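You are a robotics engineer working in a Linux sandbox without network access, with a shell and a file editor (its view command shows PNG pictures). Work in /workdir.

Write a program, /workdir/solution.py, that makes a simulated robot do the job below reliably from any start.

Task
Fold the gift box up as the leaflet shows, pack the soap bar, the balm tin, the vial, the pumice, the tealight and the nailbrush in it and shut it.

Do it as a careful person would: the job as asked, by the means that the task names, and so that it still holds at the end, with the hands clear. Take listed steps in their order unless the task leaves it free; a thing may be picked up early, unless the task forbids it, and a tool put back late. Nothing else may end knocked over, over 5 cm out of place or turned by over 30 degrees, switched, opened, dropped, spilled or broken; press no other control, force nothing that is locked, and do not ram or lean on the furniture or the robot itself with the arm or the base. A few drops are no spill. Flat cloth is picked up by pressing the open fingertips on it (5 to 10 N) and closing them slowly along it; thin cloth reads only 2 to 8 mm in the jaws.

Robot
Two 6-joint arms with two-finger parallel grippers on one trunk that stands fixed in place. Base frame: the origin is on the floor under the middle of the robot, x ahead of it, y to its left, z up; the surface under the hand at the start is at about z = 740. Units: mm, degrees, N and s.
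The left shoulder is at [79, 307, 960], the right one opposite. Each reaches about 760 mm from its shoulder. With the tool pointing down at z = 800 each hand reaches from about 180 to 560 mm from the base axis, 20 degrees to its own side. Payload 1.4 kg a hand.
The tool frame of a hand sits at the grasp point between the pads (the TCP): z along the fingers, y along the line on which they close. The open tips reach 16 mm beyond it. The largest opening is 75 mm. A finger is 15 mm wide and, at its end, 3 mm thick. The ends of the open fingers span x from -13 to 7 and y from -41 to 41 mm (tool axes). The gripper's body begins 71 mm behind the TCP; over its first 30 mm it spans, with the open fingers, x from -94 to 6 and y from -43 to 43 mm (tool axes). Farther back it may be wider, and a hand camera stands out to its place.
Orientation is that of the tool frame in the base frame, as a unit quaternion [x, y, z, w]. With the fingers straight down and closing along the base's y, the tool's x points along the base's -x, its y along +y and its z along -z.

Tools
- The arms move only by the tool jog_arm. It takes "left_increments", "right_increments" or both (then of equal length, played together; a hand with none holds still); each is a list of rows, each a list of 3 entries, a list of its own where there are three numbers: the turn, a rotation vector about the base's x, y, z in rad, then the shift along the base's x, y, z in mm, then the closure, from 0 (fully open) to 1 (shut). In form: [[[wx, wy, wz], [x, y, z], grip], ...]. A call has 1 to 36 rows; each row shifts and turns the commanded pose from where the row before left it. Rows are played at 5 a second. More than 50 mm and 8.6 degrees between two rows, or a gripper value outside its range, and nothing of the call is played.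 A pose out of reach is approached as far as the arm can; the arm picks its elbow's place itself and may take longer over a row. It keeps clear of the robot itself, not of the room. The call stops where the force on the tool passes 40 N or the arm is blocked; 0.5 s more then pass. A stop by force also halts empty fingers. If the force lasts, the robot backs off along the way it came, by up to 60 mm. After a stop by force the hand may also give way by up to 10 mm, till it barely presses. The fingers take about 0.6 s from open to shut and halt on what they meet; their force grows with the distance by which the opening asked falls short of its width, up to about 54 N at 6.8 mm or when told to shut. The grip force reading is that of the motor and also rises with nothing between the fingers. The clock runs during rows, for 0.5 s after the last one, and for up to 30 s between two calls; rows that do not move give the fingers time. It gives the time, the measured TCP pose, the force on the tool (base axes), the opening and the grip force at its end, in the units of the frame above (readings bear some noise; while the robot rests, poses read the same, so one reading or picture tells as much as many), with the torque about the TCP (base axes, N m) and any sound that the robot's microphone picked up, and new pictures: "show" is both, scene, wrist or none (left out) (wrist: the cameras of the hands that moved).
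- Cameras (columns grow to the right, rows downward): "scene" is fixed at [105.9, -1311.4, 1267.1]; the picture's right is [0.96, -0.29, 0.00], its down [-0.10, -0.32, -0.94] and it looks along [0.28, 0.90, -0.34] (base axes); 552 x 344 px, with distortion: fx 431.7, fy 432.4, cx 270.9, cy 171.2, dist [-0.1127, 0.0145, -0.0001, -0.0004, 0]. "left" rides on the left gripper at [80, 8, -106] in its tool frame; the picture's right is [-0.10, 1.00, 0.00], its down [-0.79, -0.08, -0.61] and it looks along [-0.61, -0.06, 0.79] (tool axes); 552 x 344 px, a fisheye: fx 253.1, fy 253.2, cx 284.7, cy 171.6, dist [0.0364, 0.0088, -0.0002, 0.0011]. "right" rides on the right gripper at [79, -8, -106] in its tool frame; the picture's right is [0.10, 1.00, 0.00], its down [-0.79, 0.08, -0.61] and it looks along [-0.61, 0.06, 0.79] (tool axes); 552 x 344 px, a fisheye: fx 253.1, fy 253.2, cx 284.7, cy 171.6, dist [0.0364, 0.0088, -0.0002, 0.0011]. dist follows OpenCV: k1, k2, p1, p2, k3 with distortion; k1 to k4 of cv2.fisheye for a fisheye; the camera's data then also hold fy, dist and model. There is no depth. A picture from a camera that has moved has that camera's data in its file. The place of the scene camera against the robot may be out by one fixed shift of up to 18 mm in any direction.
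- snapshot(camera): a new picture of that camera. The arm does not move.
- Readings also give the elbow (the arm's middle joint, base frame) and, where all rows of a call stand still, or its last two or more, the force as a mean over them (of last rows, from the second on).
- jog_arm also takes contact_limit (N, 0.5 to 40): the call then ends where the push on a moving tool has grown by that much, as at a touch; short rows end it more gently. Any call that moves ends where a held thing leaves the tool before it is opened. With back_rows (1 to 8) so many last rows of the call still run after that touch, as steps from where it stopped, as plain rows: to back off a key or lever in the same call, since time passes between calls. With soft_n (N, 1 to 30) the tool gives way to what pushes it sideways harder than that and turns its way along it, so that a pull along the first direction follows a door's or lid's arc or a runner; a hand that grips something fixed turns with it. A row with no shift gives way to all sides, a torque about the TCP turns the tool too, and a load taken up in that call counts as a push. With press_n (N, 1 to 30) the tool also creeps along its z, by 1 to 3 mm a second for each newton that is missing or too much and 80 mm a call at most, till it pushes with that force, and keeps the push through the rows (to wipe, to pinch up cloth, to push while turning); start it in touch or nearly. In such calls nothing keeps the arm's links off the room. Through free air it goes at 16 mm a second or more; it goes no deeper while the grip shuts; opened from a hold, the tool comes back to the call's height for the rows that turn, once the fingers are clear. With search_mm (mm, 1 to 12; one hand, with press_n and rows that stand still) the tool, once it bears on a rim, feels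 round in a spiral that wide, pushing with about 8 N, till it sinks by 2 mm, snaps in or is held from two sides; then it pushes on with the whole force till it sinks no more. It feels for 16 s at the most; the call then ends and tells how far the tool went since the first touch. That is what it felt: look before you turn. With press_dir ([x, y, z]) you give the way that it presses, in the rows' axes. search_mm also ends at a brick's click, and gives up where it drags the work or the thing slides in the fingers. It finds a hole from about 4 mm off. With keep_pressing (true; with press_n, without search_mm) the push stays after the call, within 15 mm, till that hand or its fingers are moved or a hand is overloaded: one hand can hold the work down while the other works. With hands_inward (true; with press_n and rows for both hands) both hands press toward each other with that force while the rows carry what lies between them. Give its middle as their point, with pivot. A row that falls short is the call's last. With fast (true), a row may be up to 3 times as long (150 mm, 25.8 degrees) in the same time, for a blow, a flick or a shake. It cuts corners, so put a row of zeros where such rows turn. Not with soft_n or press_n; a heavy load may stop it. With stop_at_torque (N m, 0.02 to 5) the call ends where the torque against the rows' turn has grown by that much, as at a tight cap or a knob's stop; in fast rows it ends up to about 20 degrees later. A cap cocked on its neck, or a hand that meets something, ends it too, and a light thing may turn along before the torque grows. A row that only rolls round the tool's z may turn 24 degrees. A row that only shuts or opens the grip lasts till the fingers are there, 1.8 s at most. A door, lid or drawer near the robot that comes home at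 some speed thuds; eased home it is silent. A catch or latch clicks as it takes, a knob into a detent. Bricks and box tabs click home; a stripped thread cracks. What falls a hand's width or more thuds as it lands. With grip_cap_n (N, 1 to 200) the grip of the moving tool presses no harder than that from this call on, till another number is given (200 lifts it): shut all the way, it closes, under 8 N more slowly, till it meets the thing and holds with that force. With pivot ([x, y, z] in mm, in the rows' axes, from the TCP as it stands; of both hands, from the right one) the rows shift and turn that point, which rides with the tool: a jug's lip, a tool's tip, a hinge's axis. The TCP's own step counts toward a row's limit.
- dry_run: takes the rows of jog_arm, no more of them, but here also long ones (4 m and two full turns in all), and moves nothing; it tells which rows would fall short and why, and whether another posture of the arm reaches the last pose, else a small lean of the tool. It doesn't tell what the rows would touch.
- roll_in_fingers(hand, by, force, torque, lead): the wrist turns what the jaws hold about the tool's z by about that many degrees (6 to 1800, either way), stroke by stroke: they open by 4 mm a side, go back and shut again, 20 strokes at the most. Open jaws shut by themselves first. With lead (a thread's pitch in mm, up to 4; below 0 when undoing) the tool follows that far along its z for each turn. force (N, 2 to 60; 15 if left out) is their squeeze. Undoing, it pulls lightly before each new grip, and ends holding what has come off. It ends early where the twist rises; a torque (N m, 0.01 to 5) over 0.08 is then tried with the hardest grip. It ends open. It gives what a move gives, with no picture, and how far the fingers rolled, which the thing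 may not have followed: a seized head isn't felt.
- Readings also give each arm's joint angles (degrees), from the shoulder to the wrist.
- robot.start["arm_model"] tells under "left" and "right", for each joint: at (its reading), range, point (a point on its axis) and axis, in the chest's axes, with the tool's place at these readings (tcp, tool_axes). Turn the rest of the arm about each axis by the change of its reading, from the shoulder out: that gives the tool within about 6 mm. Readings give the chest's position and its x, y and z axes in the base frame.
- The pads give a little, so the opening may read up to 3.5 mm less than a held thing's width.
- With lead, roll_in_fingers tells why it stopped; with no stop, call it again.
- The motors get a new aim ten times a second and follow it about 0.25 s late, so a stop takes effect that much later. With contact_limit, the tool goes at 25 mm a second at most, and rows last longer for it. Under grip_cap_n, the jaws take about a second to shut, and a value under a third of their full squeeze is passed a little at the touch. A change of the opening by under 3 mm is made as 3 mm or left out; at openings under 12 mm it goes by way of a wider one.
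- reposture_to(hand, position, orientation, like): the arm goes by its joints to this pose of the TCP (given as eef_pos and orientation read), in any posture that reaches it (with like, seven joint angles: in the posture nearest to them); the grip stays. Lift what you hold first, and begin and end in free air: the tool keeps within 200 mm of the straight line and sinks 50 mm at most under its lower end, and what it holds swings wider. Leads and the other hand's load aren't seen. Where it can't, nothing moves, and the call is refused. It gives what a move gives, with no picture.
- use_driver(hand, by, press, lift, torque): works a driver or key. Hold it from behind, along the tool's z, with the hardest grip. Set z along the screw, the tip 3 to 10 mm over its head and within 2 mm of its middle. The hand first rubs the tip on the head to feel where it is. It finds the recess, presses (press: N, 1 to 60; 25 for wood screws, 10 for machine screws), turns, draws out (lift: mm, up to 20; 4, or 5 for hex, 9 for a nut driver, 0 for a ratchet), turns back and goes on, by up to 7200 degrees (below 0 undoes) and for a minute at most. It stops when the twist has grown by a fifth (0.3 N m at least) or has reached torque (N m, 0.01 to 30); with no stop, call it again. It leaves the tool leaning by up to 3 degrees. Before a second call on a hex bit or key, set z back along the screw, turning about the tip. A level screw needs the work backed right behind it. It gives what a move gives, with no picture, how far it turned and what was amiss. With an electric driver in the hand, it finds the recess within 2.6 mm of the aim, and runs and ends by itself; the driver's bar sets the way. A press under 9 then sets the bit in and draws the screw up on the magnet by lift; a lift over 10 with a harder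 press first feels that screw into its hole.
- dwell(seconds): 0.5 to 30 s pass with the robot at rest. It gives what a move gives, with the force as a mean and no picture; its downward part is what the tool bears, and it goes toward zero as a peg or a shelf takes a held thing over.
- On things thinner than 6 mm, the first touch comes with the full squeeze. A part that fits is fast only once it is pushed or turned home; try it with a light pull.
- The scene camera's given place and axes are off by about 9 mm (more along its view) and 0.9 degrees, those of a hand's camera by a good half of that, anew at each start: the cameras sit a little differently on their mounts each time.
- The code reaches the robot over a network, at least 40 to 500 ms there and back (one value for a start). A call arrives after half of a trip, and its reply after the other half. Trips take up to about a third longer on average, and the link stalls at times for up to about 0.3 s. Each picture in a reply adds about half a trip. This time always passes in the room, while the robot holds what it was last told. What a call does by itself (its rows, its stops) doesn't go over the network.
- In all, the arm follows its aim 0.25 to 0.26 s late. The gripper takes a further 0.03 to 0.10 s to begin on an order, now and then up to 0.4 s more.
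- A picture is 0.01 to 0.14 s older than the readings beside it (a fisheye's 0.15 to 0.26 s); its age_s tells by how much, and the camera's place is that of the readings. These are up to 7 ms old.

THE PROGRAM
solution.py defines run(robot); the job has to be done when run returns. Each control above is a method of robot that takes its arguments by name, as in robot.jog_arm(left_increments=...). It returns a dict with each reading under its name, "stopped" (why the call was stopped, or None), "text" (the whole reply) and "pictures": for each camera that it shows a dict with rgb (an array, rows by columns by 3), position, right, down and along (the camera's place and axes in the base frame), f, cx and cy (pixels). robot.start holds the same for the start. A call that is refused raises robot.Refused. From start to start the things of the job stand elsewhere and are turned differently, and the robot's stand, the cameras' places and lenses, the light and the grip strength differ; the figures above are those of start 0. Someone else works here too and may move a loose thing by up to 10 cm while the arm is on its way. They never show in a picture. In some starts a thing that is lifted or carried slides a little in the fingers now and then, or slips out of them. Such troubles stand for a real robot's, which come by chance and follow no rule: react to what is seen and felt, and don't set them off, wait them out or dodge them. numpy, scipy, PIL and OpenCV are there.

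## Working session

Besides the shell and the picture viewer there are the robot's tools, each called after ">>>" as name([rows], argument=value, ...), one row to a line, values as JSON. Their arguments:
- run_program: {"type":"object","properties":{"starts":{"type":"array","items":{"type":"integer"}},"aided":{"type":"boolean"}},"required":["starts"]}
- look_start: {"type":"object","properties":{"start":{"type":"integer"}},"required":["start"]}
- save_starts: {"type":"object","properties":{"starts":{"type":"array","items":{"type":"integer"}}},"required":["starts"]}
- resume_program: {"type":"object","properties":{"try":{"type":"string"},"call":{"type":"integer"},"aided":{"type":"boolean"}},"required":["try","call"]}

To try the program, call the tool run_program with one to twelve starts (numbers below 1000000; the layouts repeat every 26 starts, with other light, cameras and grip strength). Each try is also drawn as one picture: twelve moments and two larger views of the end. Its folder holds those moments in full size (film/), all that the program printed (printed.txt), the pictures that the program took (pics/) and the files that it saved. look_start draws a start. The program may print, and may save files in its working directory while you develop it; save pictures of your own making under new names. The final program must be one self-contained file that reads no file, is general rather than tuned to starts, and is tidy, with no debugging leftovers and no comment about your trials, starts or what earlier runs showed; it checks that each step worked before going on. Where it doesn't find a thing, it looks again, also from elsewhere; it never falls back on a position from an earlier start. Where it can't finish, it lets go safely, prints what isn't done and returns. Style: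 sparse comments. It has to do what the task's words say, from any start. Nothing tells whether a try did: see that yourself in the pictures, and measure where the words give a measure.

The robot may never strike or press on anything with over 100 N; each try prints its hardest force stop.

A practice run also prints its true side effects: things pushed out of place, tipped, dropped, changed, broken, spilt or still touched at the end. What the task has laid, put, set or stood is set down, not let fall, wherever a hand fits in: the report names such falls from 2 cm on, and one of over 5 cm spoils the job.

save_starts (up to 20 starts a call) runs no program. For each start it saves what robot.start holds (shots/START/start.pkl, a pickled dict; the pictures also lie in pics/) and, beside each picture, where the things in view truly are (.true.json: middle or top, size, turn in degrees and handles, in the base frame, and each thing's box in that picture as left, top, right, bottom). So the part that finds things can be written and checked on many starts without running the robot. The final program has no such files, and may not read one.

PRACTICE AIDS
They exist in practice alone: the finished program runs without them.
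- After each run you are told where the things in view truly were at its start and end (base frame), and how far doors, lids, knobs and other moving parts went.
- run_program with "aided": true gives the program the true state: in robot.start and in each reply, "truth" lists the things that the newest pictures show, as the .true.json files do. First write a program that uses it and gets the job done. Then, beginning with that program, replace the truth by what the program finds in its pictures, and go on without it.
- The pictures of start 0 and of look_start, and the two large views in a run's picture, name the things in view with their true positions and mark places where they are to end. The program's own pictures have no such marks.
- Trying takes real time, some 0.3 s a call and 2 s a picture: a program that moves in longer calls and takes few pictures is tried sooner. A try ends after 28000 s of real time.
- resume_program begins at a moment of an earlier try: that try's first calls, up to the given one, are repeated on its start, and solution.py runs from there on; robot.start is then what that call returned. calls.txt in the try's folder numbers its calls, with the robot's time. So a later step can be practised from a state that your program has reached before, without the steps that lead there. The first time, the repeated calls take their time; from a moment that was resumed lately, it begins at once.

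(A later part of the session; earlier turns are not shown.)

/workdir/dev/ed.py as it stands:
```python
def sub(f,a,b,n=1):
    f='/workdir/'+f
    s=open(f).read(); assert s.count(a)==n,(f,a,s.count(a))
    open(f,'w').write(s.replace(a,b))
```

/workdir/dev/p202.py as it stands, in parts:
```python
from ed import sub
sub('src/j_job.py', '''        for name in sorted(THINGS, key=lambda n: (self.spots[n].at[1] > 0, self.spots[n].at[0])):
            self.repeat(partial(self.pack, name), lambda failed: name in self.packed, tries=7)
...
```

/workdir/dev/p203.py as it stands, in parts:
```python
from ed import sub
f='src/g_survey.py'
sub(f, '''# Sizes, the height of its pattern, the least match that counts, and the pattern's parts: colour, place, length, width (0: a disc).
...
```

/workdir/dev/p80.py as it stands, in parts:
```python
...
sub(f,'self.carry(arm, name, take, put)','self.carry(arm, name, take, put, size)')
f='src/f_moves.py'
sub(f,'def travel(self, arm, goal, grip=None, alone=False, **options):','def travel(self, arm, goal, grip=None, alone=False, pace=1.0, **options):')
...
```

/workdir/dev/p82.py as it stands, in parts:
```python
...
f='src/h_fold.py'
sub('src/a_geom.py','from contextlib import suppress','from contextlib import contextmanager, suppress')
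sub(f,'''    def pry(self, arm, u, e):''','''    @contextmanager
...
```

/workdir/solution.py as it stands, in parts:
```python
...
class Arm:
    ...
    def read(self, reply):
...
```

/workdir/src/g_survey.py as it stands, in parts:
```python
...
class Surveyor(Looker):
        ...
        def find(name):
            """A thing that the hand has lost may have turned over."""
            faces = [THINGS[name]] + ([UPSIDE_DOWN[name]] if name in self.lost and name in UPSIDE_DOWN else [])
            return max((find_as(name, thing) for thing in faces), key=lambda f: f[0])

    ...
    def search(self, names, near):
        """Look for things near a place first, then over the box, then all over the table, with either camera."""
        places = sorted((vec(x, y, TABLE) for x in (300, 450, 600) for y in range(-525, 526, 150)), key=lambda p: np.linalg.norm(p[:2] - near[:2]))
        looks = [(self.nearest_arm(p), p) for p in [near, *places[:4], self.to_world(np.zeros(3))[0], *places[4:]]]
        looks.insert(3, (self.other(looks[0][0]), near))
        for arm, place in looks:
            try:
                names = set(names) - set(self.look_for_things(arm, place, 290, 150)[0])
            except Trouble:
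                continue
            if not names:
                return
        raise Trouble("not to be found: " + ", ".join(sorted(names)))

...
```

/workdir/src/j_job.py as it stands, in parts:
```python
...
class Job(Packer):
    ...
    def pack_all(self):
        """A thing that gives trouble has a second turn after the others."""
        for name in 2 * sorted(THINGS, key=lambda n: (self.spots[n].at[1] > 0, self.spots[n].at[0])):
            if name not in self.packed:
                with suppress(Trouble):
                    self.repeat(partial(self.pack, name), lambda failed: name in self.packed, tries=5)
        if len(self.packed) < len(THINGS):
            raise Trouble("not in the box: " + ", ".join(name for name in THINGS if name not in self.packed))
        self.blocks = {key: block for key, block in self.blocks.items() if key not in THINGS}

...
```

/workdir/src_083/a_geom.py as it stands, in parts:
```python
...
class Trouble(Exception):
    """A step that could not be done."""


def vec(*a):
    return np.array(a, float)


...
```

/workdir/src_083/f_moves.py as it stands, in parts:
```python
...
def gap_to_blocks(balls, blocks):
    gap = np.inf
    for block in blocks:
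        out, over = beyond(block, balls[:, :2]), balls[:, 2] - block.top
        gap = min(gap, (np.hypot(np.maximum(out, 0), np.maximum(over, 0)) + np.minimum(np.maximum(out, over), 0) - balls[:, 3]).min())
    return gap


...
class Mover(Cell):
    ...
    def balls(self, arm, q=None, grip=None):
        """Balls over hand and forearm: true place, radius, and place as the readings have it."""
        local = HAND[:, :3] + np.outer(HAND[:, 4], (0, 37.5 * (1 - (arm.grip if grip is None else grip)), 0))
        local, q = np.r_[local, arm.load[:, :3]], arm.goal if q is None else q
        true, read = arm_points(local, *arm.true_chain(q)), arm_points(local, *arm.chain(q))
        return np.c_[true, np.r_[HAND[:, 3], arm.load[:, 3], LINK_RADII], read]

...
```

```bash
cd /workdir/dev && python - <<'EOF'
from ed import sub
sub('src/a_geom.py', '''    """A step that could not be done."""
''', '''    """A step that could not be done."""


class Missing(Trouble):
    """A thing that a search of the whole table did not find."""
''')
sub('src/g_survey.py', 'raise Trouble("not to be found: "', 'raise Missing("not to be found: "')
sub('src/j_job.py', '''        """A thing that gives trouble has a second turn after the others."""
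        for name in 2 * sorted(''', '''        """A thing that gives trouble has further turns after the others."""
        for name in 3 * sorted(''')
sub('src/j_job.py', "lambda failed: name in self.packed, tries=5)", "lambda failed: name in self.packed or isinstance(failed, Missing))")
sub('src/f_moves.py', "- balls[:, 3]).min())\n    return gap\n", "- balls[:, 3]).min(initial=np.inf))\n    return gap\n")
EOF
echo "FROM='/workdir/runs/079_start350/08.state'" > e87.py; cd .. && python dev/build.py dev/e87.py && (OMP_NUM_THREADS=1 python dev/ghost.py 9 3 > tmp/g1.txt 2>&1 & OMP_NUM_THREADS=1 python dev/ghost.py 0 13 > tmp/g2.txt 2>&1; wait; cat tmp/g1.txt tmp/g2.txt | sed -E 's/\|1 .*\|9/|9/' | cut -c1-300)
```

```text
9 [ 317. -169.   -9.] ok 954s p36 cpu55 |9 r12 r10 r12 l8 l12 l12 |10 r14 l22 l13
3 [342.  39.  22.] ok 917s p36 cpu34 |9 r12 r10 r12 l8 l12 l12 |10 r14 l22 l13
0 [ 391. -101.   -1.] ok 939s p38 cpu31 |9 r12 r10 r12 l11 l10 l12 l8 |10 r14 l22 l13
13 [460.  27.  29.] ok 938s p38 cpu39 |9 r12 r10 r12 l12 l10 l12 l12 |10 r14 l22 l13
```

>>> resume_program(try="079_start350", call=397, aided=true)

```text
start 350: the program ran to its end; ended at 1370 s after 178 calls; force stops 0; side effects: none; picture: runs/087_start350/film.png
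truly, at the start (base frame, mm): gift box middle [364.0, -45.0, 741.0], turned -79.0 degrees; soap bar middle [463.0, 321.0, 757.0], turned 134.0 degrees; gift box inside top [366.0, -44.0, 743.0], turned -79.0 degrees; balm tin middle [399.0, 266.0, 757.0], turned 120.0 degrees; vial middle [334.0, 211.0, 757.0], turned 127.0 degrees; pumice middle [417.0, -379.0, 757.0], turned 95.0 degrees; tealight middle [500.0, -360.0, 756.0], turned 103.0 degrees; nailbrush middle [583.0, -342.0, 757.0], turned 109.0 degrees; gift box left side middle [339.0, 84.0, 741.0], turned to 0.0 degrees (shut 90.0, open 0.0); gift box right side middle [389.0, -173.0, 741.0], turned to 0.0 degrees (shut 90.0, open 0.0); gift box right front ear middle [289.0, -193.0, 741.0], turned to -0.0 degrees (shut 90.0, open 0.0); gift box left front ear middle [238.0, 64.0, 741.0], turned to -0.0 degrees (shut 90.0, open 0.0); gift box left back ear middle [437.0, 103.0, 741.0], turned to 0.0 degrees (shut 90.0, open 0.0); gift box front wall middle [265.0, -64.0, 741.0], turned to -0.0 degrees (shut 90.0, open 0.0); gift box right back ear middle [488.0, -154.0, 741.0], turned to 0.0 degrees (shut 90.0, open 0.0); gift box wall top middle [237.0, -70.0, 741.0], turned to -0.0 degrees (shut 90.0, open 0.0)
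truly, at the end (base frame, mm): gift box middle [329.0, -3.0, 741.0], turned -89.0 degrees; gift box inside top [330.0, -3.0, 743.0], turned -89.0 degrees; tealight middle [289.0, -65.0, 751.0], turned -166.0 degrees; soap board middle [399.0, 266.0, 744.0], turned 130.0 degrees; brush board middle [500.0, -360.0, 744.0], turned 103.0 degrees; yellow t-shirt middle [492.0, 531.0, 773.0], its own corners (two of the hem, then the upper outer ends) [[507.0, 575.0, 741.0], [512.0, 520.0, 741.0], [511.0, 432.0, 741.0], [441.0, 576.0, 741.0]], the middle of its top edge [490.0, 501.0, 797.0], 19% lying open; gift box left lid wing middle [330.0, 100.0, 773.0], turned to 87.8 degrees (shut 90.0, open 0.0); gift box left side middle [326.0, 104.0, 766.0], turned to 89.6 degrees (shut 90.0, open 0.0); gift box right lid wing middle [335.0, -106.0, 773.0], turned to 87.8 degrees (shut 90.0, open 0.0); gift box right side middle [331.0, -110.0, 766.0], turned to 89.6 degrees (shut 90.0, open 0.0); gift box right front ear middle [257.0, -82.0, 766.0], turned to 89.6 degrees (shut 90.0, open 0.0); muslin middle [505.0, -603.0, 754.0], its own corners [[494.0, -533.0, 741.0], [440.0, -578.0, 741.0], [534.0, -641.0, 767.0], [579.0, -571.0, 741.0]], 22% lying open; gift box lid middle [336.0, -3.0, 791.0], turned to 91.9 degrees (shut 90.0, open 0.0); gift box wall top middle [255.0, -5.0, 791.0], turned to 81.9 degrees (shut 90.0, open 0.0)
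truly, parts that move: gift box left side turns from 90 (shut) to 0 (open) degrees: 0 at the start, 0 to 89.6 on the way, 89.6 at the end; gift box right side turns from 90 (shut) to 0 (open) degrees: 0 at the start, 0 to 89.6 on the way, 89.6 at the end; gift box right front ear turns from 90 (shut) to 0 (open) degrees: -0 at the start, -0 to 89.6 on the way, 89.6 at the end; gift box left front ear turns from 90 (shut) to 0 (open) degrees: -0 at the start, -0 to 89.6 on the way, 89.6 at the end; gift box left back ear turns from 90 (shut) to 0 (open) degrees: 0 at the start, 0 to 91.8 on the way, 89.4 at the end; gift box front wall turns from 90 (shut) to 0 (open) degrees: -0 at the start, -0 to 89.6 on the way, 89.5 at the end; gift box right back ear turns from 90 (shut) to 0 (open) degrees: 0 at the start, 0 to 90 on the way, 89.9 at the end; gift box wall top turns from 90 (shut) to 0 (open) degrees: -0 at the start, -0 to 82.4 on the way, 81.9 at the end
9:c536t1258 10:c574t1366
```

```bash
cd /workdir && awk '/===== 10/,0' runs/087_start350/log.txt | sed -E 's/ t[0-9]+ c[0-9]+//' | cut -c1-150; python dev/final.py && cp solution.py dev/solution_088.py && rm -rf src_088 && cp -r src src_088 && python -c "
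import ast;ast.parse(open('/workdir/solution.py').read())" && grep -n "#" solution.py | cut -c1-170; grep -c "open(" solution.py
```

```text
===== 10 shut the lid
 plan right [30, 15, 42] None 21
 plan left [0, -60, 55, 33] None 15
hold front l tip[-74,60,36] lag[0,0,1] P[0.4,-1.7,-1.7] w8.9 box[329.0,3.0,-1.0] inner=98
on r tip[224,-32,125] lag[-0,-2,-2] P[-1.1,-0.2,0.4] w71.8 
drawn r tip[37,-36,172] lag[-8,-6,-19] P[0.1,0.1,-0.7] w71.8 lid=26
over r tip[-31,-33,97] lag[-1,-3,-1] P[-0.2,-0.1,-2.3] w71.8 box[324.0,1.0,-3.0] lid=65
 plan left [20, 15, 15] None 14
behind l tip[78,22,6] lag[-8,2,-1] P[0.0,0.2,0.3] w0.0 back=90
planted l tip[81,24,-1] lag[-6,4,-1] P[-0.6,-0.5,-8.7] w0.0 box[323.0,1.0,-3.0] 
pinched r tip[-40,-35,92] lag[-10,-5,-6] P[2.8,0.4,-1.8] w25.9 box[328.0,-2.0,0.0] flap=107 lid=71
low r tip[-44,-37,69] lag[-7,-7,-6] P[2.6,1.1,-1.7] w25.5 box[330.0,-3.0,1.0] lid=82
eased r tip[-42,-35,71] lag[-5,-5,-3] P[0.4,0.2,-2.2] w33.3 box[329.0,-3.0,1.0] back=88 flap=94
171 2.5 -3 r tip[-40,-33,68] lag[-2,-3,-3] P[-0.5,0.3,-1.8] w71.8 
176 3 -4 r tip[-42,-32,57] lag[-2,-2,-4] P[-0.9,0.3,-0.3] w71.8 flap=91 lid=88
180 5 -5 r tip[-43,-32,47] lag[-3,-2,-5] P[-0.9,0.0,-1.4] w71.8 back=90 flap=89 lid=92
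180 14 -7 r tip[-44,-34,45] lag[-4,-4,-7] P[-0.2,0.1,-11.9] w71.8 
off r tip[-74,-31,111] lag[-1,-1,-1] P[-0.7,0.5,1.1] w71.8 
 saw 574 left 336,-4,1 d7.2,-1.3,-0.2 n225 0.90 back=87±0.5(87) lid=90±0.6(92) flap=82±4.0(88)
CHECKPOINT 10 call 574
cpu 5 angles front=89 top=90 inner=90 back=87 lid=90 flap=82 sideL=89 fearL=90 bearL=90 wingL=87 sideR=89 fearR=90 bearR=90 wingR=87
unused arg jaws _
2324 lines, longest 162
15:# ---------------------------------------------------------------- geometry
118:# ---------------------------------------------------------------- arms
121:# What differs between an arm's readings and its true pose: joint zeros, sag of the wrist,
122:# turn and shift of its foot, turn and shift of its camera.
127:# An arm that trails its command by much more than this counts as blocked.
238:# ---------------------------------------------------------------- the box
239:# Box frame: origin on the table under the middle of the floor, u toward the lid, v to the left.
316:# ---------------------------------------------------------------- seeing the box
563:# ---------------------------------------------------------------- robot and belief
566:# A point of the tool at a place in the box frame, with the tool's axes, its closure, its push and the creases' angles then.
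744:# ---------------------------------------------------------------- keeping clear
763:# Balls over the forearm and the two links of the wrist, each in its own frame.
768:# Something to stay above: middle, heading, half sizes and top.
870:        # The options that the step at hand has taken so far.
1134:# ---------------------------------------------------------------- looking
1136:# The table as a grid of cells: rows along x, columns along y.
1139:# A hand picture with the joint angles that it was taken at.
1141:# Views of the blank in postures like those of the work: target u and v, distance, yaw, pitch and sideways lean.
1279:# ---------------------------------------------------------------- the things to pack
1284:# Sizes, the height of its pattern, the least match that counts, and the pattern's parts: colour, place, length, width (0: a disc).
1302:# Where a thing lies (x, y and the height that it rests on), its heading, and how well its pattern matched.
1471:# ---------------------------------------------------------------- folding
2019:# ---------------------------------------------------------------- packing
2021:# The things go in two behind each other, in three files across the box.
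2023:# Balls over a carried thing, and under it for the arm's sag.
2037:        # Where a thing was out of sight from just above it; if it lies there still, the lid is in the way.
2176:# ---------------------------------------------------------------- the job
0
```

>>> run_program(starts=[391,392,394,396,400,401,404,405,407,408,409,410])

```text
start 391: the program ran to its end; ended at 1273 s after 527 calls; force stops 0; side effects: none; picture: runs/088_start391/film.png
truly, at the start (base frame, mm): gift box middle [362.0, -56.0, 741.0], turned -97.0 degrees; soap bar middle [357.0, 182.0, 757.0], turned -96.0 degrees; gift box inside top [364.0, -56.0, 743.0], turned -97.0 degrees; balm tin middle [440.0, 167.0, 757.0], turned -110.0 degrees; vial middle [524.0, 151.0, 757.0], turned -103.0 degrees; pumice middle [339.0, -346.0, 757.0], turned 59.0 degrees; tealight middle [418.0, -379.0, 756.0], turned 67.0 degrees; nailbrush middle [496.0, -413.0, 757.0], turned 73.0 degrees; gift box right side middle [347.0, -186.0, 741.0], turned to 0.0 degrees (shut 90.0, open 0.0); gift box left front ear middle [276.0, 86.0, 741.0], turned to -0.0 degrees (shut 90.0, open 0.0); gift box right front ear middle [245.0, -174.0, 741.0], turned to -0.0 degrees (shut 90.0, open 0.0); gift box front wall middle [262.0, -44.0, 741.0], turned to -0.0 degrees (shut 90.0, open 0.0); gift box wall top middle [234.0, -41.0, 741.0], turned to -0.0 degrees (shut 90.0, open 0.0); gift box inner wall middle [207.0, -38.0, 741.0], turned to -0.0 degrees (shut 90.0, open 0.0); gift box right back ear middle [447.0, -198.0, 741.0], turned to 0.0 degrees (shut 90.0, open 0.0); gift box left side middle [378.0, 74.0, 741.0], turned to 0.0 degrees (shut 90.0, open 0.0)
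truly, at the end (base frame, mm): gift box middle [328.0, -15.0, 741.0], turned -92.0 degrees; soap bar middle [298.0, -15.0, 752.0], turned 178.0 degrees; gift box inside top [330.0, -15.0, 743.0], turned -92.0 degrees; balm tin middle [296.0, 44.0, 752.0], turned 11.0 degrees; vial middle [352.0, 45.0, 752.0], turned 178.0 degrees; pumice middle [359.0, -21.0, 752.0], turned -3.0 degrees; tealight middle [289.0, -75.0, 751.0], turned -173.0 degrees; nailbrush middle [346.0, -79.0, 752.0], turned -1.0 degrees; brush board middle [418.0, -379.0, 744.0], turned 67.0 degrees; yellow t-shirt middle [492.0, 481.0, 773.0], its own corners (two of the hem, then the upper outer ends) [[507.0, 525.0, 741.0], [512.0, 470.0, 741.0], [511.0, 382.0, 741.0], [441.0, 526.0, 741.0]], the middle of its top edge [490.0, 451.0, 797.0], 19% lying open; gift box right lid wing middle [329.0, -118.0, 771.0], turned to 87.8 degrees (shut 90.0, open 0.0); gift box right side middle [325.0, -122.0, 766.0], turned to 89.7 degrees (shut 90.0, open 0.0); soap board middle [440.0, 167.0, 744.0], turned -100.0 degrees; gift box left lid wing middle [336.0, 87.0, 771.0], turned to 87.8 degrees (shut 90.0, open 0.0); gift box left side middle [332.0, 91.0, 766.0], turned to 89.7 degrees (shut 90.0, open 0.0); gift box right back ear middle [399.0, -97.0, 766.0], turned to 90.2 degrees (shut 90.0, open 0.0)
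truly, parts that move: gift box right side turns from 90 (shut) to 0 (open) degrees: 0 at the start, 0 to 158.3 on the way, 89.7 at the end; gift box left front ear turns from 90 (shut) to 0 (open) degrees: -0 at the start, -29.1 to 146.8 on the way, 89.6 at the end; gift box right front ear turns from 90 (shut) to 0 (open) degrees: -0 at the start, -69.9 to 148 on the way, 89.6 at the end; gift box front wall turns from 90 (shut) to 0 (open) degrees: -0 at the start, -0 to 90.6 on the way, 89.5 at the end; gift box wall top turns from 90 (shut) to 0 (open) degrees: -0 at the start, -0 to 98.4 on the way, 82.7 at the end; gift box inner wall turns from 90 (shut) to 0 (open) degrees: -0 at the start, -0 to 110.7 on the way, 96.4 at the end; gift box right back ear turns from 90 (shut) to 0 (open) degrees: 0 at the start, -69.9 to 153.2 on the way, 90.2 at the end; gift box left side turns from 90 (shut) to 0 (open) degrees: 0 at the start, 0 to 147.1 on the way, 89.7 at the end

start 392: the program ran to its end; ended at 1292 s after 566 calls; force stops 0; side effects: none; picture: runs/088_start392/film.png
truly, at the start (base frame, mm): gift box middle [376.0, -50.0, 741.0], turned -102.0 degrees; soap bar middle [376.0, 200.0, 757.0], turned -36.0 degrees; gift box inside top [377.0, -50.0, 743.0], turned -102.0 degrees; balm tin middle [430.0, 266.0, 757.0], turned -50.0 degrees; vial middle [485.0, 331.0, 757.0], turned -43.0 degrees; pumice middle [357.0, -364.0, 757.0], turned 76.0 degrees; tealight middle [442.0, -373.0, 756.0], turned 84.0 degrees; nailbrush middle [526.0, -381.0, 757.0], turned 90.0 degrees; gift box left front ear middle [301.0, 99.0, 741.0], turned to -0.0 degrees (shut 90.0, open 0.0); gift box right side middle [349.0, -178.0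, 741.0], turned to 0.0 degrees (shut 90.0, open 0.0); gift box left side middle [402.0, 79.0, 741.0], turned to 0.0 degrees (shut 90.0, open 0.0); gift box right back ear middle [448.0, -198.0, 741.0], turned to 0.0 degrees (shut 90.0, open 0.0); gift box front wall middle [276.0, -29.0, 741.0], turned to -0.0 degrees (shut 90.0, open 0.0); gift box right front ear middle [249.0, -157.0, 741.0], turned to -0.0 degrees (shut 90.0, open 0.0); gift box wall top middle [249.0, -24.0, 741.0], turned to -0.0 degrees (shut 90.0, open 0.0); gift box inner wall middle [222.0, -18.0, 741.0], turned to -0.0 degrees (shut 90.0, open 0.0)
truly, at the end (base frame, mm): gift box middle [343.0, -9.0, 741.0], turned -88.0 degrees; soap bar middle [311.0, -7.0, 752.0], turned 2.0 degrees; gift box inside top [345.0, -9.0, 743.0], turned -88.0 degrees; balm tin middle [304.0, 51.0, 752.0], turned 72.0 degrees; vial middle [362.0, 50.0, 752.0], turned 2.0 degrees; pumice middle [372.0, -12.0, 752.0], turned 2.0 degrees; tealight middle [304.0, -70.0, 751.0], turned -153.0 degrees; nailbrush middle [367.0, -68.0, 752.0], turned 2.0 degrees; brush board middle [442.0, -373.0, 744.0], turned 84.0 degrees; soap board middle [430.0, 266.0, 744.0], turned -40.0 degrees; yellow t-shirt middle [492.0, 531.0, 773.0], its own corners (two of the hem, then the upper outer ends) [[507.0, 575.0, 741.0], [512.0, 520.0, 741.0], [511.0, 432.0, 741.0], [441.0, 576.0, 741.0]], the middle of its top edge [490.0, 501.0, 797.0], 19% lying open; gift box right lid wing middle [350.0, -111.0, 772.0], turned to 87.8 degrees (shut 90.0, open 0.0); gift box right side middle [347.0, -115.0, 766.0], turned to 89.7 degrees (shut 90.0, open 0.0); gift box left lid wing middle [343.0, 94.0, 772.0], turned to 87.8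 degrees (shut 90.0, open 0.0); gift box left side middle [339.0, 98.0, 766.0], turned to 89.7 degrees (shut 90.0, open 0.0); gift box right front ear middle [272.0, -89.0, 766.0], turned to 89.6 degrees (shut 90.0, open 0.0)
truly, parts that move: gift box left front ear turns from 90 (shut) to 0 (open) degrees: -0 at the start, -31.5 to 147.2 on the way, 89.6 at the end; gift box right side turns from 90 (shut) to 0 (open) degrees: 0 at the start, 0 to 156.9 on the way, 89.7 at the end; gift box left side turns from 90 (shut) to 0 (open) degrees: 0 at the start, 0 to 147.7 on the way, 89.7 at the end; gift box right back ear turns from 90 (shut) to 0 (open) degrees: 0 at the start, -65.3 to 149.7 on the way, 89.4 at the end; gift box front wall turns from 90 (shut) to 0 (open) degrees: -0 at the start, -0 to 90.6 on the way, 89.5 at the end; gift box right front ear turns from 90 (shut) to 0 (open) degrees: -0 at the start, -65.3 to 146.1 on the way, 89.6 at the end; gift box wall top turns from 90 (shut) to 0 (open) degrees: -0 at the start, -0 to 98.3 on the way, 81.4 at the end; gift box inner wall turns from 90 (shut) to 0 (open) degrees: -0 at the start, -0 to 109.6 on the way, 97.6 at the end

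start 394: the program ran to its end; ended at 1293 s after 554 calls; force stops 0; side effects: none; picture: runs/088_start394/film.png
truly, at the start (base frame, mm): gift box middle [337.0, 56.0, 741.0], turned -73.0 degrees; soap bar middle [533.0, 353.0, 757.0], turned 101.0 degrees; gift box inside top [338.0, 56.0, 743.0], turned -73.0 degrees; balm tin middle [448.0, 341.0, 757.0], turned 87.0 degrees; vial middle [364.0, 331.0, 757.0], turned 94.0 degrees; pumice middle [552.0, -221.0, 757.0], turned -53.0 degrees; tealight middle [492.0, -281.0, 756.0], turned -45.0 degrees; nailbrush middle [432.0, -341.0, 757.0], turned -39.0 degrees; gift box right front ear middle [276.0, -99.0, 741.0], turned to -0.0 degrees (shut 90.0, open 0.0); gift box right side middle [374.0, -70.0, 741.0], turned to 0.0 degrees (shut 90.0, open 0.0); gift box front wall middle [240.0, 26.0, 741.0], turned to -0.0 degrees (shut 90.0, open 0.0); gift box wall top middle [213.0, 18.0, 741.0], turned to -0.0 degrees (shut 90.0, open 0.0); gift box right back ear middle [471.0, -41.0, 741.0], turned to 0.0 degrees (shut 90.0, open 0.0); gift box inner wall middle [187.0, 11.0, 741.0], turned to -0.0 degrees (shut 90.0, open 0.0); yellow t-shirt middle [492.0, 631.0, 773.0], its own corners (two of the hem, then the upper outer ends) [[507.0, 675.0, 741.0], [512.0, 620.0, 741.0], [511.0, 532.0, 741.0], [441.0, 676.0, 741.0]], the middle of its top edge [490.0, 601.0, 797.0], 19% lying open; gift box back wall middle [434.0, 85.0, 741.0], turned to -0.0 degrees (shut 90.0, open 0.0)
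truly, at the end (base frame, mm): gift box middle [335.0, 0.0, 741.0], turned -92.0 degrees; gift box inside top [337.0, 0.0, 743.0], turned -92.0 degrees; soap board middle [448.0, 341.0, 744.0], turned 97.0 degrees; brush board middle [492.0, -282.0, 744.0], turned -45.0 degrees; muslin middle [505.0, -503.0, 754.0], its own corners [[494.0, -433.0, 741.0], [440.0, -478.0, 741.0], [534.0, -541.0, 767.0], [579.0, -471.0, 741.0]], 22% lying open; gift box right side middle [330.0, -107.0, 766.0], turned to 89.7 degrees (shut 90.0, open 0.0); gift box right lid wing middle [333.0, -103.0, 769.0], turned to 87.9 degrees (shut 90.0, open 0.0); gift box left side middle [340.0, 106.0, 766.0], turned to 89.7 degrees (shut 90.0, open 0.0); gift box left lid wing middle [342.0, 102.0, 769.0], turned to 87.9 degrees (shut 90.0, open 0.0); gift box right front ear middle [258.0, -74.0, 766.0], turned to 89.6 degrees (shut 90.0, open 0.0); yellow t-shirt middle [492.0, 631.0, 773.0], its own corners (two of the hem, then the upper outer ends) [[507.0, 675.0, 741.0], [512.0, 620.0, 741.0], [511.0, 532.0, 741.0], [441.0, 676.0, 741.0]], the middle of its top edge [490.0, 601.0, 797.0], 19% lying open; gift box lid middle [340.0, 0.0, 788.0], turned to 92.4 degrees (shut 90.0, open 0.0); gift box wall top middle [261.0, 3.0, 791.0], turned to 81.9 degrees (shut 90.0, open 0.0)
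truly, parts that move: gift box right front ear turns from 90 (shut) to 0 (open) degrees: -0 at the start, -28 to 146.7 on the way, 89.6 at the end; gift box right side turns from 90 (shut) to 0 (open) degrees: 0 at the start, 0 to 146.9 on the way, 89.7 at the end; gift box front wall turns from 90 (shut) to 0 (open) degrees: -0 at the start, -0 to 90.6 on the way, 89.5 at the end; gift box wall top turns from 90 (shut) to 0 (open) degrees: -0 at the start, -0 to 98.3 on the way, 81.9 at the end; gift box right back ear turns from 90 (shut) to 0 (open) degrees: 0 at the start, -28 to 147.8 on the way, 89.6 at the end; gift box inner wall turns from 90 (shut) to 0 (open) degrees: -0 at the start, -0 to 109.5 on the way, 97.2 at the end; gift box back wall turns from 90 (shut) to 0 (open) degrees: -0 at the start, -0.4 to 90.6 on the way, 89.5 at the end; gift box left side turns from 90 (shut) to 0 (open) degrees: 0 at the start, 0 to 155.8 on the way, 89.7 at the end

start 396: the program ran to its end; ended at 1546 s after 579 calls; force stops 0; side effects: none; picture: runs/088_start396/film.png
truly, at the start (base frame, mm): gift box middle [379.0, 0.0, 741.0], turned -100.0 degrees; soap bar middle [633.0, 362.0, 757.0], turned 118.0 degrees; gift box inside top [381.0, 0.0, 743.0], turned -100.0 degrees; balm tin middle [555.0, 327.0, 757.0], turned 104.0 degrees; vial middle [478.0, 293.0, 757.0], turned 111.0 degrees; pumice middle [605.0, -275.0, 757.0], turned -112.0 degrees; tealight middle [523.0, -254.0, 756.0], turned -104.0 degrees; nailbrush middle [441.0, -233.0, 757.0], turned -98.0 degrees; yellow t-shirt middle [542.0, 631.0, 773.0], its own corners (two of the hem, then the upper outer ends) [[557.0, 675.0, 741.0], [561.0, 620.0, 741.0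], [561.0, 532.0, 741.0], [490.0, 676.0, 741.0]], the middle of its top edge [540.0, 601.0, 797.0], 19% lying open; muslin middle [555.0, -503.0, 754.0], its own corners [[544.0, -433.0, 741.0], [490.0, -478.0, 741.0], [584.0, -541.0, 767.0], [629.0, -471.0, 741.0]], 22% lying open; soap board middle [555.0, 327.0, 744.0], turned 114.0 degrees; brush board middle [523.0, -254.0, 744.0], turned -104.0 degrees; gift box right side middle [357.0, -129.0, 741.0], turned to 0.0 degrees (shut 90.0, open 0.0); gift box right front ear middle [256.0, -112.0, 741.0], turned to -0.0 degrees (shut 90.0, open 0.0); gift box right back ear middle [456.0, -146.0, 741.0], turned to 0.0 degrees (shut 90.0, open 0.0)
truly, at the end (base frame, mm): gift box middle [342.0, 3.0, 741.0], turned -92.0 degrees; gift box inside top [344.0, 3.0, 743.0], turned -92.0 degrees; brush board middle [523.0, -254.0, 744.0], turned -104.0 degrees; soap board middle [555.0, 327.0, 744.0], turned 114.0 degrees; gift box left lid wing middle [350.0, 106.0, 771.0], turned to 87.8 degrees (shut 90.0, open 0.0); gift box left side middle [346.0, 110.0, 766.0], turned to 89.7 degrees (shut 90.0, open 0.0); gift box right lid wing middle [343.0, -99.0, 771.0], turned to 87.8 degrees (shut 90.0, open 0.0); gift box right side middle [339.0, -103.0, 766.0], turned to 89.7 degrees (shut 90.0, open 0.0); muslin middle [555.0, -503.0, 754.0], its own corners [[544.0, -433.0, 741.0], [490.0, -478.0, 741.0], [584.0, -541.0, 767.0], [629.0, -471.0, 741.0]], 22% lying open; gift box right front ear middle [266.0, -71.0, 766.0], turned to 89.6 degrees (shut 90.0, open 0.0); yellow t-shirt middle [542.0, 631.0, 773.0], its own corners (two of the hem, then the upper outer ends) [[557.0, 675.0, 741.0], [561.0, 620.0,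 741.0], [561.0, 532.0, 741.0], [490.0, 676.0, 741.0]], the middle of its top edge [540.0, 601.0, 797.0], 19% lying open; gift box lid middle [349.0, 3.0, 790.0], turned to 92.9 degrees (shut 90.0, open 0.0); gift box wall top middle [269.0, 6.0, 791.0], turned to 83.2 degrees (shut 90.0, open 0.0)
truly, parts that move: gift box right side turns from 90 (shut) to 0 (open) degrees: 0 at the start, 0 to 153.1 on the way, 89.7 at the end; gift box right front ear turns from 90 (shut) to 0 (open) degrees: -0 at the start, -51.8 to 146.1 on the way, 89.6 at the end; gift box right back ear turns from 90 (shut) to 0 (open) degrees: 0 at the start, -51.8 to 153.9 on the way, 92.8 at the end; gift box left front ear turns from 90 (shut) to 0 (open) degrees: -0 at the start, -30.1 to 146.9 on the way, 89.6 at the end; gift box wall top turns from 90 (shut) to 0 (open) degrees: -0 at the start, -0 to 98.3 on the way, 83.2 at the end; gift box inner wall turns from 90 (shut) to 0 (open) degrees: -0 at the start, -0 to 109.9 on the way, 95.9 at the end; gift box front wall turns from 90 (shut) to 0 (open) degrees: -0 at the start, -0 to 90.6 on the way, 89.5 at the end; gift box left side turns from 90 (shut) to 0 (open) degrees: 0 at the start, 0 to 147.3 on the way, 89.7 at the end

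start 400: the program ran to its end; ended at 1302 s after 538 calls; force stops 0; side effects: none; picture: runs/088_start400/film.png
truly, at the start (base frame, mm): gift box middle [361.0, -64.0, 741.0], turned -92.0 degrees; soap bar middle [365.0, 174.0, 757.0], turned -88.0 degrees; gift box inside top [363.0, -64.0, 743.0], turned -92.0 degrees; balm tin middle [450.0, 171.0, 757.0], turned -102.0 degrees; vial middle [534.0, 168.0, 757.0], turned -95.0 degrees; pumice middle [341.0, -456.0, 757.0], turned 98.0 degrees; tealight middle [423.0, -433.0, 756.0], turned 106.0 degrees; nailbrush middle [504.0, -410.0, 757.0], turned 112.0 degrees; gift box left front ear middle [264.0, 71.0, 741.0], turned to -0.0 degrees (shut 90.0, open 0.0); gift box right side middle [356.0, -195.0, 741.0], turned to 0.0 degrees (shut 90.0, open 0.0); gift box right front ear middle [254.0, -191.0, 741.0], turned to -0.0 degrees (shut 90.0, open 0.0); gift box left side middle [366.0, 67.0, 741.0], turned to 0.0 degrees (shut 90.0, open 0.0); gift box front wall middle [260.0, -60.0, 741.0], turned to -0.0 degrees (shut 90.0, open 0.0); gift box wall top middle [232.0, -59.0, 741.0], turned to -0.0 degrees (shut 90.0, open 0.0); gift box inner wall middle [205.0, -58.0, 741.0], turned to -0.0 degrees (shut 90.0, open 0.0); gift box right back ear middle [457.0, -199.0, 741.0], turned to 0.0 degrees (shut 90.0, open 0.0)
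truly, at the end (base frame, mm): gift box middle [345.0, -17.0, 741.0], turned -88.0 degrees; soap bar middle [315.0, -19.0, 752.0], turned 1.0 degrees; gift box inside top [347.0, -17.0, 743.0], turned -88.0 degrees; balm tin middle [308.0, 42.0, 752.0], turned -101.0 degrees; vial middle [370.0, 44.0, 752.0], turned 2.0 degrees; pumice middle [378.0, -20.0, 752.0], turned -179.0 degrees; tealight middle [308.0, -77.0, 751.0], turned -133.0 degrees; nailbrush middle [365.0, -78.0, 752.0], turned -178.0 degrees; brush board middle [423.0, -433.0, 744.0], turned 106.0 degrees; yellow t-shirt middle [492.0, 481.0, 773.0], its own corners (two of the hem, then the upper outer ends) [[507.0, 525.0, 741.0], [512.0, 470.0, 741.0], [511.0, 382.0, 741.0], [441.0, 526.0, 741.0]], the middle of its top edge [490.0, 451.0, 797.0], 19% lying open; gift box right side middle [349.0, -124.0, 766.0], turned to 89.7 degrees (shut 90.0, open 0.0); gift box right lid wing middle [352.0, -120.0, 768.0], turned to 87.9 degrees (shut 90.0, open 0.0); soap board middle [450.0, 171.0, 744.0], turned -92.0 degrees; gift box left side middle [342.0, 90.0, 766.0], turned to 89.7 degrees (shut 90.0, open 0.0); gift box right front ear middle [274.0, -97.0, 766.0], turned to 89.6 degrees (shut 90.0, open 0.0); gift box left lid wing middle [345.0, 86.0, 768.0], turned to 87.9 degrees (shut 90.0, open 0.0)
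truly, parts that move: gift box left front ear turns from 90 (shut) to 0 (open) degrees: -0 at the start, -33.9 to 147.3 on the way, 89.6 at the end; gift box right side turns from 90 (shut) to 0 (open) degrees: 0 at the start, 0 to 152.3 on the way, 89.7 at the end; gift box right front ear turns from 90 (shut) to 0 (open) degrees: -0 at the start, -49.2 to 147.2 on the way, 89.6 at the end; gift box left side turns from 90 (shut) to 0 (open) degrees: 0 at the start, 0 to 148.2 on the way, 89.7 at the end; gift box front wall turns from 90 (shut) to 0 (open) degrees: -0 at the start, -0 to 90.6 on the way, 89.4 at the end; gift box wall top turns from 90 (shut) to 0 (open) degrees: -0 at the start, -0 to 98.3 on the way, 83.9 at the end; gift box inner wall turns from 90 (shut) to 0 (open) degrees: -0 at the start, -0 to 109.6 on the way, 95.2 at the end; gift box right back ear turns from 90 (shut) to 0 (open) degrees: 0 at the start, -49.1 to 152.9 on the way, 92.5 at the end

start 401: the program ran to its end; ended at 1450 s after 574 calls; force stops 0; side effects: none; picture: runs/088_start401/film.png
truly, at the start (base frame, mm): gift box middle [430.0, -66.0, 741.0], turned -105.0 degrees; soap bar middle [539.0, 185.0, 757.0], turned 95.0 degrees; gift box inside top [432.0, -66.0, 743.0], turned -105.0 degrees; balm tin middle [454.0, 184.0, 757.0], turned 81.0 degrees; vial middle [370.0, 183.0, 757.0], turned 88.0 degrees; pumice middle [585.0, -356.0, 757.0], turned -56.0 degrees; tealight middle [522.0, -413.0, 756.0], turned -48.0 degrees; nailbrush middle [459.0, -470.0, 757.0], turned -42.0 degrees; gift box inner wall middle [279.0, -26.0, 741.0], turned to -0.0 degrees (shut 90.0, open 0.0); gift box wall top middle [305.0, -33.0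, 741.0], turned to -0.0 degrees (shut 90.0, open 0.0); gift box front wall middle [332.0, -40.0, 741.0], turned to -0.0 degrees (shut 90.0, open 0.0); gift box left front ear middle [364.0, 87.0, 741.0], turned to -0.0 degrees (shut 90.0, open 0.0); gift box left side middle [464.0, 61.0, 741.0], turned to 0.0 degrees (shut 90.0, open 0.0); gift box right front ear middle [298.0, -167.0, 741.0], turned to -0.0 degrees (shut 90.0, open 0.0); soap board middle [454.0, 184.0, 744.0], turned 91.0 degrees; gift box right side middle [397.0, -193.0, 741.0], turned to 0.0 degrees (shut 90.0, open 0.0)
truly, at the end (base frame, mm): gift box middle [346.0, 2.0, 741.0], turned -91.0 degrees; gift box inside top [348.0, 1.0, 743.0], turned -91.0 degrees; brush board middle [522.0, -413.0, 744.0], turned -48.0 degrees; yellow t-shirt middle [542.0, 481.0, 773.0], its own corners (two of the hem, then the upper outer ends) [[557.0, 525.0, 741.0], [561.0, 470.0, 741.0], [561.0, 382.0, 741.0], [490.0, 526.0, 741.0]], the middle of its top edge [540.0, 451.0, 797.0], 19% lying open; soap board middle [454.0, 184.0, 744.0], turned 91.0 degrees; gift box right lid wing middle [348.0, -101.0, 772.0], turned to 87.8 degrees (shut 90.0, open 0.0); gift box right side middle [343.0, -105.0, 766.0], turned to 89.7 degrees (shut 90.0, open 0.0); gift box left lid wing middle [353.0, 104.0, 772.0], turned to 87.8 degrees (shut 90.0, open 0.0); gift box left side middle [349.0, 108.0, 766.0], turned to 89.7 degrees (shut 90.0, open 0.0); gift box right front ear middle [271.0, -74.0, 766.0], turned to 89.6 degrees (shut 90.0, open 0.0); gift box left front ear middle [275.0, 81.0, 766.0], turned to 89.6 degrees (shut 90.0, open 0.0); gift box lid middle [353.0, 1.0, 790.0], turned to 92.7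 degrees (shut 90.0, open 0.0); gift box wall top middle [273.0, 3.0, 791.0], turned to 85.9 degrees (shut 90.0, open 0.0); gift box lid flap middle [281.0, 3.0, 770.0], turned to 86.9 degrees (shut 90.0, open 0.0)
truly, parts that move: gift box inner wall turns from 90 (shut) to 0 (open) degrees: -0 at the start, -0 to 107.7 on the way, 93.2 at the end; gift box wall top turns from 90 (shut) to 0 (open) degrees: -0 at the start, -0 to 98.4 on the way, 85.9 at the end; gift box front wall turns from 90 (shut) to 0 (open) degrees: -0 at the start, -0 to 90.7 on the way, 89.4 at the end; gift box left front ear turns from 90 (shut) to 0 (open) degrees: -0 at the start, -27.9 to 147.7 on the way, 89.6 at the end; gift box left side turns from 90 (shut) to 0 (open) degrees: 0 at the start, 0 to 146.7 on the way, 89.7 at the end; gift box right front ear turns from 90 (shut) to 0 (open) degrees: -0 at the start, -32.6 to 147 on the way, 89.6 at the end; gift box right side turns from 90 (shut) to 0 (open) degrees: 0 at the start, 0 to 147.9 on the way, 89.7 at the end; gift box right back ear turns from 90 (shut) to 0 (open) degrees: 0 at the start, -32.6 to 152.5 on the way, 89.4 at the end

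start 404: the program ran to its end; ended at 1299 s after 562 calls; force stops 0; side effects: none; picture: runs/088_start404/film.png
truly, at the start (base frame, mm): gift box middle [428.0, -20.0, 741.0], turned -85.0 degrees; soap bar middle [555.0, 395.0, 757.0], turned 161.0 degrees; gift box inside top [429.0, -20.0, 743.0], turned -85.0 degrees; balm tin middle [522.0, 316.0, 757.0], turned 147.0 degrees; vial middle [489.0, 239.0, 757.0], turned 154.0 degrees; pumice middle [377.0, -316.0, 757.0], turned 107.0 degrees; tealight middle [454.0, -280.0, 756.0], turned 115.0 degrees; nailbrush middle [531.0, -244.0, 757.0], turned 121.0 degrees; gift box inner wall middle [272.0, -33.0, 741.0], turned to -0.0 degrees (shut 90.0, open 0.0); gift box wall top middle [299.0, -31.0, 741.0], turned to -0.0 degrees (shut 90.0, open 0.0); gift box front wall middle [327.0, -29.0, 741.0], turned to -0.0 degrees (shut 90.0, open 0.0); gift box right front ear middle [337.0, -159.0, 741.0], turned to -0.0 degrees (shut 90.0, open 0.0); gift box left front ear middle [314.0, 102.0, 741.0], turned to -0.0 degrees (shut 90.0, open 0.0); gift box right side middle [439.0, -151.0, 741.0], turned to 0.0 degrees (shut 90.0, open 0.0); gift box left side middle [416.0, 111.0, 741.0], turned to 0.0 degrees (shut 90.0, open 0.0); brush board middle [454.0, -280.0, 744.0], turned 115.0 degrees
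truly, at the end (base frame, mm): gift box middle [344.0, -7.0, 741.0], turned -89.0 degrees; soap bar middle [311.0, -4.0, 752.0], turned -179.0 degrees; gift box inside top [346.0, -7.0, 743.0], turned -89.0 degrees; balm tin middle [375.0, 53.0, 752.0], turned -96.0 degrees; vial middle [315.0, 49.0, 752.0], turned 180.0 degrees; pumice middle [373.0, -11.0, 752.0], turned 1.0 degrees; tealight middle [305.0, -67.0, 751.0], turned -154.0 degrees; nailbrush middle [364.0, -68.0, 752.0], turned -179.0 degrees; brush board middle [454.0, -280.0, 744.0], turned 115.0 degrees; soap board middle [522.0, 316.0, 744.0], turned 157.0 degrees; gift box right lid wing middle [350.0, -110.0, 772.0], turned to 87.8 degrees (shut 90.0, open 0.0); gift box right side middle [346.0, -114.0, 766.0], turned to 89.6 degrees (shut 90.0, open 0.0); gift box left lid wing middle [346.0, 95.0, 772.0], turned to 87.8 degrees (shut 90.0, open 0.0); gift box left side middle [342.0, 99.0, 766.0], turned to 89.6 degrees (shut 90.0, open 0.0); gift box right front ear middle [272.0, -86.0, 766.0], turned to 89.6 degrees (shut 90.0, open 0.0); gift box right back ear middle [419.0, -85.0, 766.0], turned to 89.4 degrees (shut 90.0, open 0.0)
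truly, parts that move: gift box inner wall turns from 90 (shut) to 0 (open) degrees: -0 at the start, -0 to 108 on the way, 96.7 at the end; gift box wall top turns from 90 (shut) to 0 (open) degrees: -0 at the start, -0 to 98.2 on the way, 82.4 at the end; gift box front wall turns from 90 (shut) to 0 (open) degrees: -0 at the start, -0 to 90.7 on the way, 89.5 at the end; gift box right front ear turns from 90 (shut) to 0 (open) degrees: -0 at the start, -27.9 to 146.7 on the way, 89.6 at the end; gift box left front ear turns from 90 (shut) to 0 (open) degrees: -0 at the start, -27.9 to 146.6 on the way, 89.6 at the end; gift box right side turns from 90 (shut) to 0 (open) degrees: 0 at the start, 0 to 146.8 on the way, 89.6 at the end; gift box left side turns from 90 (shut) to 0 (open) degrees: 0 at the start, 0 to 146.9 on the way, 89.6 at the end; gift box left back ear turns from 90 (shut) to 0 (open) degrees: 0 at the start, -27.9 to 148.5 on the way, 92.8 at the end

start 405: the program ran to its end; ended at 1375 s after 541 calls; force stops 0; side effects: none; picture: runs/088_start405/film.png
truly, at the start (base frame, mm): gift box middle [404.0, -22.0, 741.0], turned -87.0 degrees; soap bar middle [496.0, 360.0, 757.0], turned -175.0 degrees; gift box inside top [406.0, -22.0, 743.0], turned -87.0 degrees; balm tin middle [499.0, 275.0, 757.0], turned 171.0 degrees; vial middle [500.0, 191.0, 757.0], turned 178.0 degrees; pumice middle [468.0, -439.0, 757.0], turned -140.0 degrees; tealight middle [405.0, -381.0, 756.0], turned -132.0 degrees; nailbrush middle [342.0, -324.0, 757.0], turned -126.0 degrees; gift box right front ear middle [309.0, -159.0, 741.0], turned to -0.0 degrees (shut 90.0, open 0.0); gift box right side middle [411.0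, -153.0, 741.0], turned to 0.0 degrees (shut 90.0, open 0.0); yellow t-shirt middle [492.0, 531.0, 773.0], its own corners (two of the hem, then the upper outer ends) [[507.0, 575.0, 741.0], [512.0, 520.0, 741.0], [511.0, 432.0, 741.0], [441.0, 576.0, 741.0]], the middle of its top edge [490.0, 501.0, 797.0], 19% lying open; gift box front wall middle [303.0, -28.0, 741.0], turned to -0.0 degrees (shut 90.0, open 0.0); gift box right back ear middle [511.0, -148.0, 741.0], turned to 0.0 degrees (shut 90.0, open 0.0); gift box wall top middle [275.0, -29.0, 741.0], turned to -0.0 degrees (shut 90.0, open 0.0); brush board middle [405.0, -381.0, 744.0], turned -132.0 degrees; gift box inner wall middle [248.0, -31.0, 741.0], turned to -0.0 degrees (shut 90.0, open 0.0)
truly, at the end (base frame, mm): gift box inside top [356.0, 4.0, 743.0], turned -91.0 degrees; nailbrush middle [324.0, -55.0, 752.0], turned -178.0 degrees; brush board middle [405.0, -382.0, 744.0], turned -132.0 degrees; soap board middle [499.0, 275.0, 744.0], turned -179.0 degrees; yellow t-shirt middle [492.0, 531.0, 773.0], its own corners (two of the hem, then the upper outer ends) [[507.0, 575.0, 741.0], [512.0, 520.0, 741.0], [511.0, 432.0, 741.0], [441.0, 576.0, 741.0]], the middle of its top edge [490.0, 501.0, 797.0], 19% lying open; gift box left lid wing middle [359.0, 106.0, 772.0], turned to 87.8 degrees (shut 90.0, open 0.0); gift box left side middle [355.0, 110.0, 766.0], turned to 89.6 degrees (shut 90.0, open 0.0); gift box right lid wing middle [357.0, -99.0, 772.0], turned to 87.8 degrees (shut 90.0, open 0.0); gift box right side middle [353.0, -103.0, 766.0], turned to 89.6 degrees (shut 90.0, open 0.0); gift box right front ear middle [280.0, -73.0, 766.0], turned to 89.6 degrees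 (shut 90.0, open 0.0); muslin middle [505.0, -603.0, 754.0], its own corners [[494.0, -533.0, 741.0], [440.0, -578.0, 741.0], [534.0, -641.0, 767.0], [579.0, -571.0, 741.0]], 22% lying open; gift box lid middle [361.0, 3.0, 791.0], turned to 92.2 degrees (shut 90.0, open 0.0); gift box wall top middle [281.0, 4.0, 791.0], turned to 76.1 degrees (shut 90.0, open 0.0); gift box lid flap middle [289.0, 4.0, 771.0], turned to 87.4 degrees (shut 90.0, open 0.0); gift box inner wall middle [284.0, 4.0, 768.0], turned to 102.9 degrees (shut 90.0, open 0.0); gift box front wall middle [277.0, 4.0, 766.0], turned to 89.6 degrees (shut 90.0, open 0.0)
truly, parts that move: gift box right front ear turns from 90 (shut) to 0 (open) degrees: -0 at the start, -31.1 to 147.2 on the way, 89.6 at the end; gift box right side turns from 90 (shut) to 0 (open) degrees: 0 at the start, 0 to 147.6 on the way, 89.6 at the end; gift box front wall turns from 90 (shut) to 0 (open) degrees: -0 at the start, -0 to 90.6 on the way, 89.6 at the end; gift box right back ear turns from 90 (shut) to 0 (open) degrees: 0 at the start, -31 to 142.1 on the way, 92.9 at the end; gift box wall top turns from 90 (shut) to 0 (open) degrees: -0 at the start, -0 to 98.5 on the way, 76.1 at the end; gift box inner wall turns from 90 (shut) to 0 (open) degrees: -0 at the start, -0 to 110 on the way, 102.9 at the end; gift box left front ear turns from 90 (shut) to 0 (open) degrees: -0 at the start, -33.4 to 147.3 on the way, 89.6 at the end; gift box left side turns from 90 (shut) to 0 (open) degrees: 0 at the start, 0 to 148.1 on the way, 89.6 at the end

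start 407: the program ran to its end; ended at 1311 s after 573 calls; force stops 0; side effects: none; picture: runs/088_start407/film.png
truly, at the start (base frame, mm): gift box middle [390.0, 77.0, 741.0], turned -86.0 degrees; soap bar middle [558.0, 395.0, 757.0], turned 125.0 degrees; gift box inside top [392.0, 77.0, 743.0], turned -86.0 degrees; balm tin middle [485.0, 352.0, 757.0], turned 111.0 degrees; vial middle [412.0, 309.0, 757.0], turned 118.0 degrees; pumice middle [367.0, -320.0, 757.0], turned 123.0 degrees; tealight middle [431.0, -264.0, 756.0], turned 131.0 degrees; nailbrush middle [495.0, -208.0, 757.0], turned 137.0 degrees; gift box left side middle [381.0, 208.0, 741.0], turned to 0.0 degrees (shut 90.0, open 0.0); gift box left front ear middle [278.0, 200.0, 741.0], turned to -0.0 degrees (shut 90.0, open 0.0); gift box left back ear middle [481.0, 215.0, 741.0], turned to 0.0 degrees (shut 90.0, open 0.0); gift box right front ear middle [297.0, -61.0, 741.0], turned to -0.0 degrees (shut 90.0, open 0.0); soap board middle [485.0, 352.0, 744.0], turned 121.0 degrees; gift box front wall middle [289.0, 70.0, 741.0], turned to -0.0 degrees (shut 90.0, open 0.0); gift box wall top middle [261.0, 68.0, 741.0], turned to -0.0 degrees (shut 90.0, open 0.0); gift box inner wall middle [234.0, 66.0, 741.0], turned to -0.0 degrees (shut 90.0, open 0.0)
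truly, at the end (base frame, mm): gift box middle [330.0, -10.0, 741.0], turned -88.0 degrees; gift box inside top [332.0, -10.0, 743.0], turned -88.0 degrees; brush board middle [431.0, -264.0, 744.0], turned 131.0 degrees; soap board middle [485.0, 352.0, 744.0], turned 120.0 degrees; muslin middle [505.0, -503.0, 754.0], its own corners [[494.0, -433.0, 741.0], [440.0, -478.0, 741.0], [534.0, -541.0, 767.0], [579.0, -471.0, 741.0]], 22% lying open; gift box right lid wing middle [338.0, -112.0, 772.0], turned to 87.8 degrees (shut 90.0, open 0.0); gift box right side middle [334.0, -117.0, 766.0], turned to 89.7 degrees (shut 90.0, open 0.0); gift box left lid wing middle [331.0, 93.0, 773.0], turned to 87.8 degrees (shut 90.0, open 0.0); gift box left side middle [327.0, 97.0, 766.0], turned to 89.7 degrees (shut 90.0, open 0.0); gift box right front ear middle [260.0, -90.0, 766.0], turned to 89.6 degrees (shut 90.0, open 0.0); yellow t-shirt middle [492.0, 631.0, 773.0], its own corners (two of the hem, then the upper outer ends) [[507.0, 675.0, 741.0], [512.0, 620.0, 741.0], [511.0, 532.0, 741.0], [441.0, 676.0, 741.0]], the middle of its top edge [490.0, 601.0, 797.0], 19% lying open; gift box lid middle [338.0, -10.0, 791.0], turned to 92.1 degrees (shut 90.0, open 0.0); gift box wall top middle [257.0, -12.0, 791.0], turned to 80.8 degrees (shut 90.0, open 0.0); gift box lid flap middle [265.0, -12.0, 772.0], turned to 87.5 degrees (shut 90.0, open 0.0)
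truly, parts that move: gift box left side turns from 90 (shut) to 0 (open) degrees: 0 at the start, 0 to 157.9 on the way, 89.7 at the end; gift box left front ear turns from 90 (shut) to 0 (open) degrees: -0 at the start, -68.4 to 147.4 on the way, 89.6 at the end; gift box left back ear turns from 90 (shut) to 0 (open) degrees: 0 at the start, -68.3 to 148.6 on the way, 89.4 at the end; gift box right front ear turns from 90 (shut) to 0 (open) degrees: -0 at the start, -30.8 to 146.2 on the way, 89.6 at the end; gift box front wall turns from 90 (shut) to 0 (open) degrees: -0 at the start, -0 to 90.6 on the way, 89.5 at the end; gift box wall top turns from 90 (shut) to 0 (open) degrees: -0 at the start, -0 to 98.4 on the way, 80.8 at the end; gift box inner wall turns from 90 (shut) to 0 (open) degrees: -0 at the start, -0 to 110.6 on the way, 98.3 at the end; gift box right side turns from 90 (shut) to 0 (open) degrees: 0 at the start, 0 to 147.5 on the way, 89.7 at the end

start 408: the program ran to its end; ended at 1539 s after 551 calls; force stops 0; side effects: none; picture: runs/088_start408/film.png
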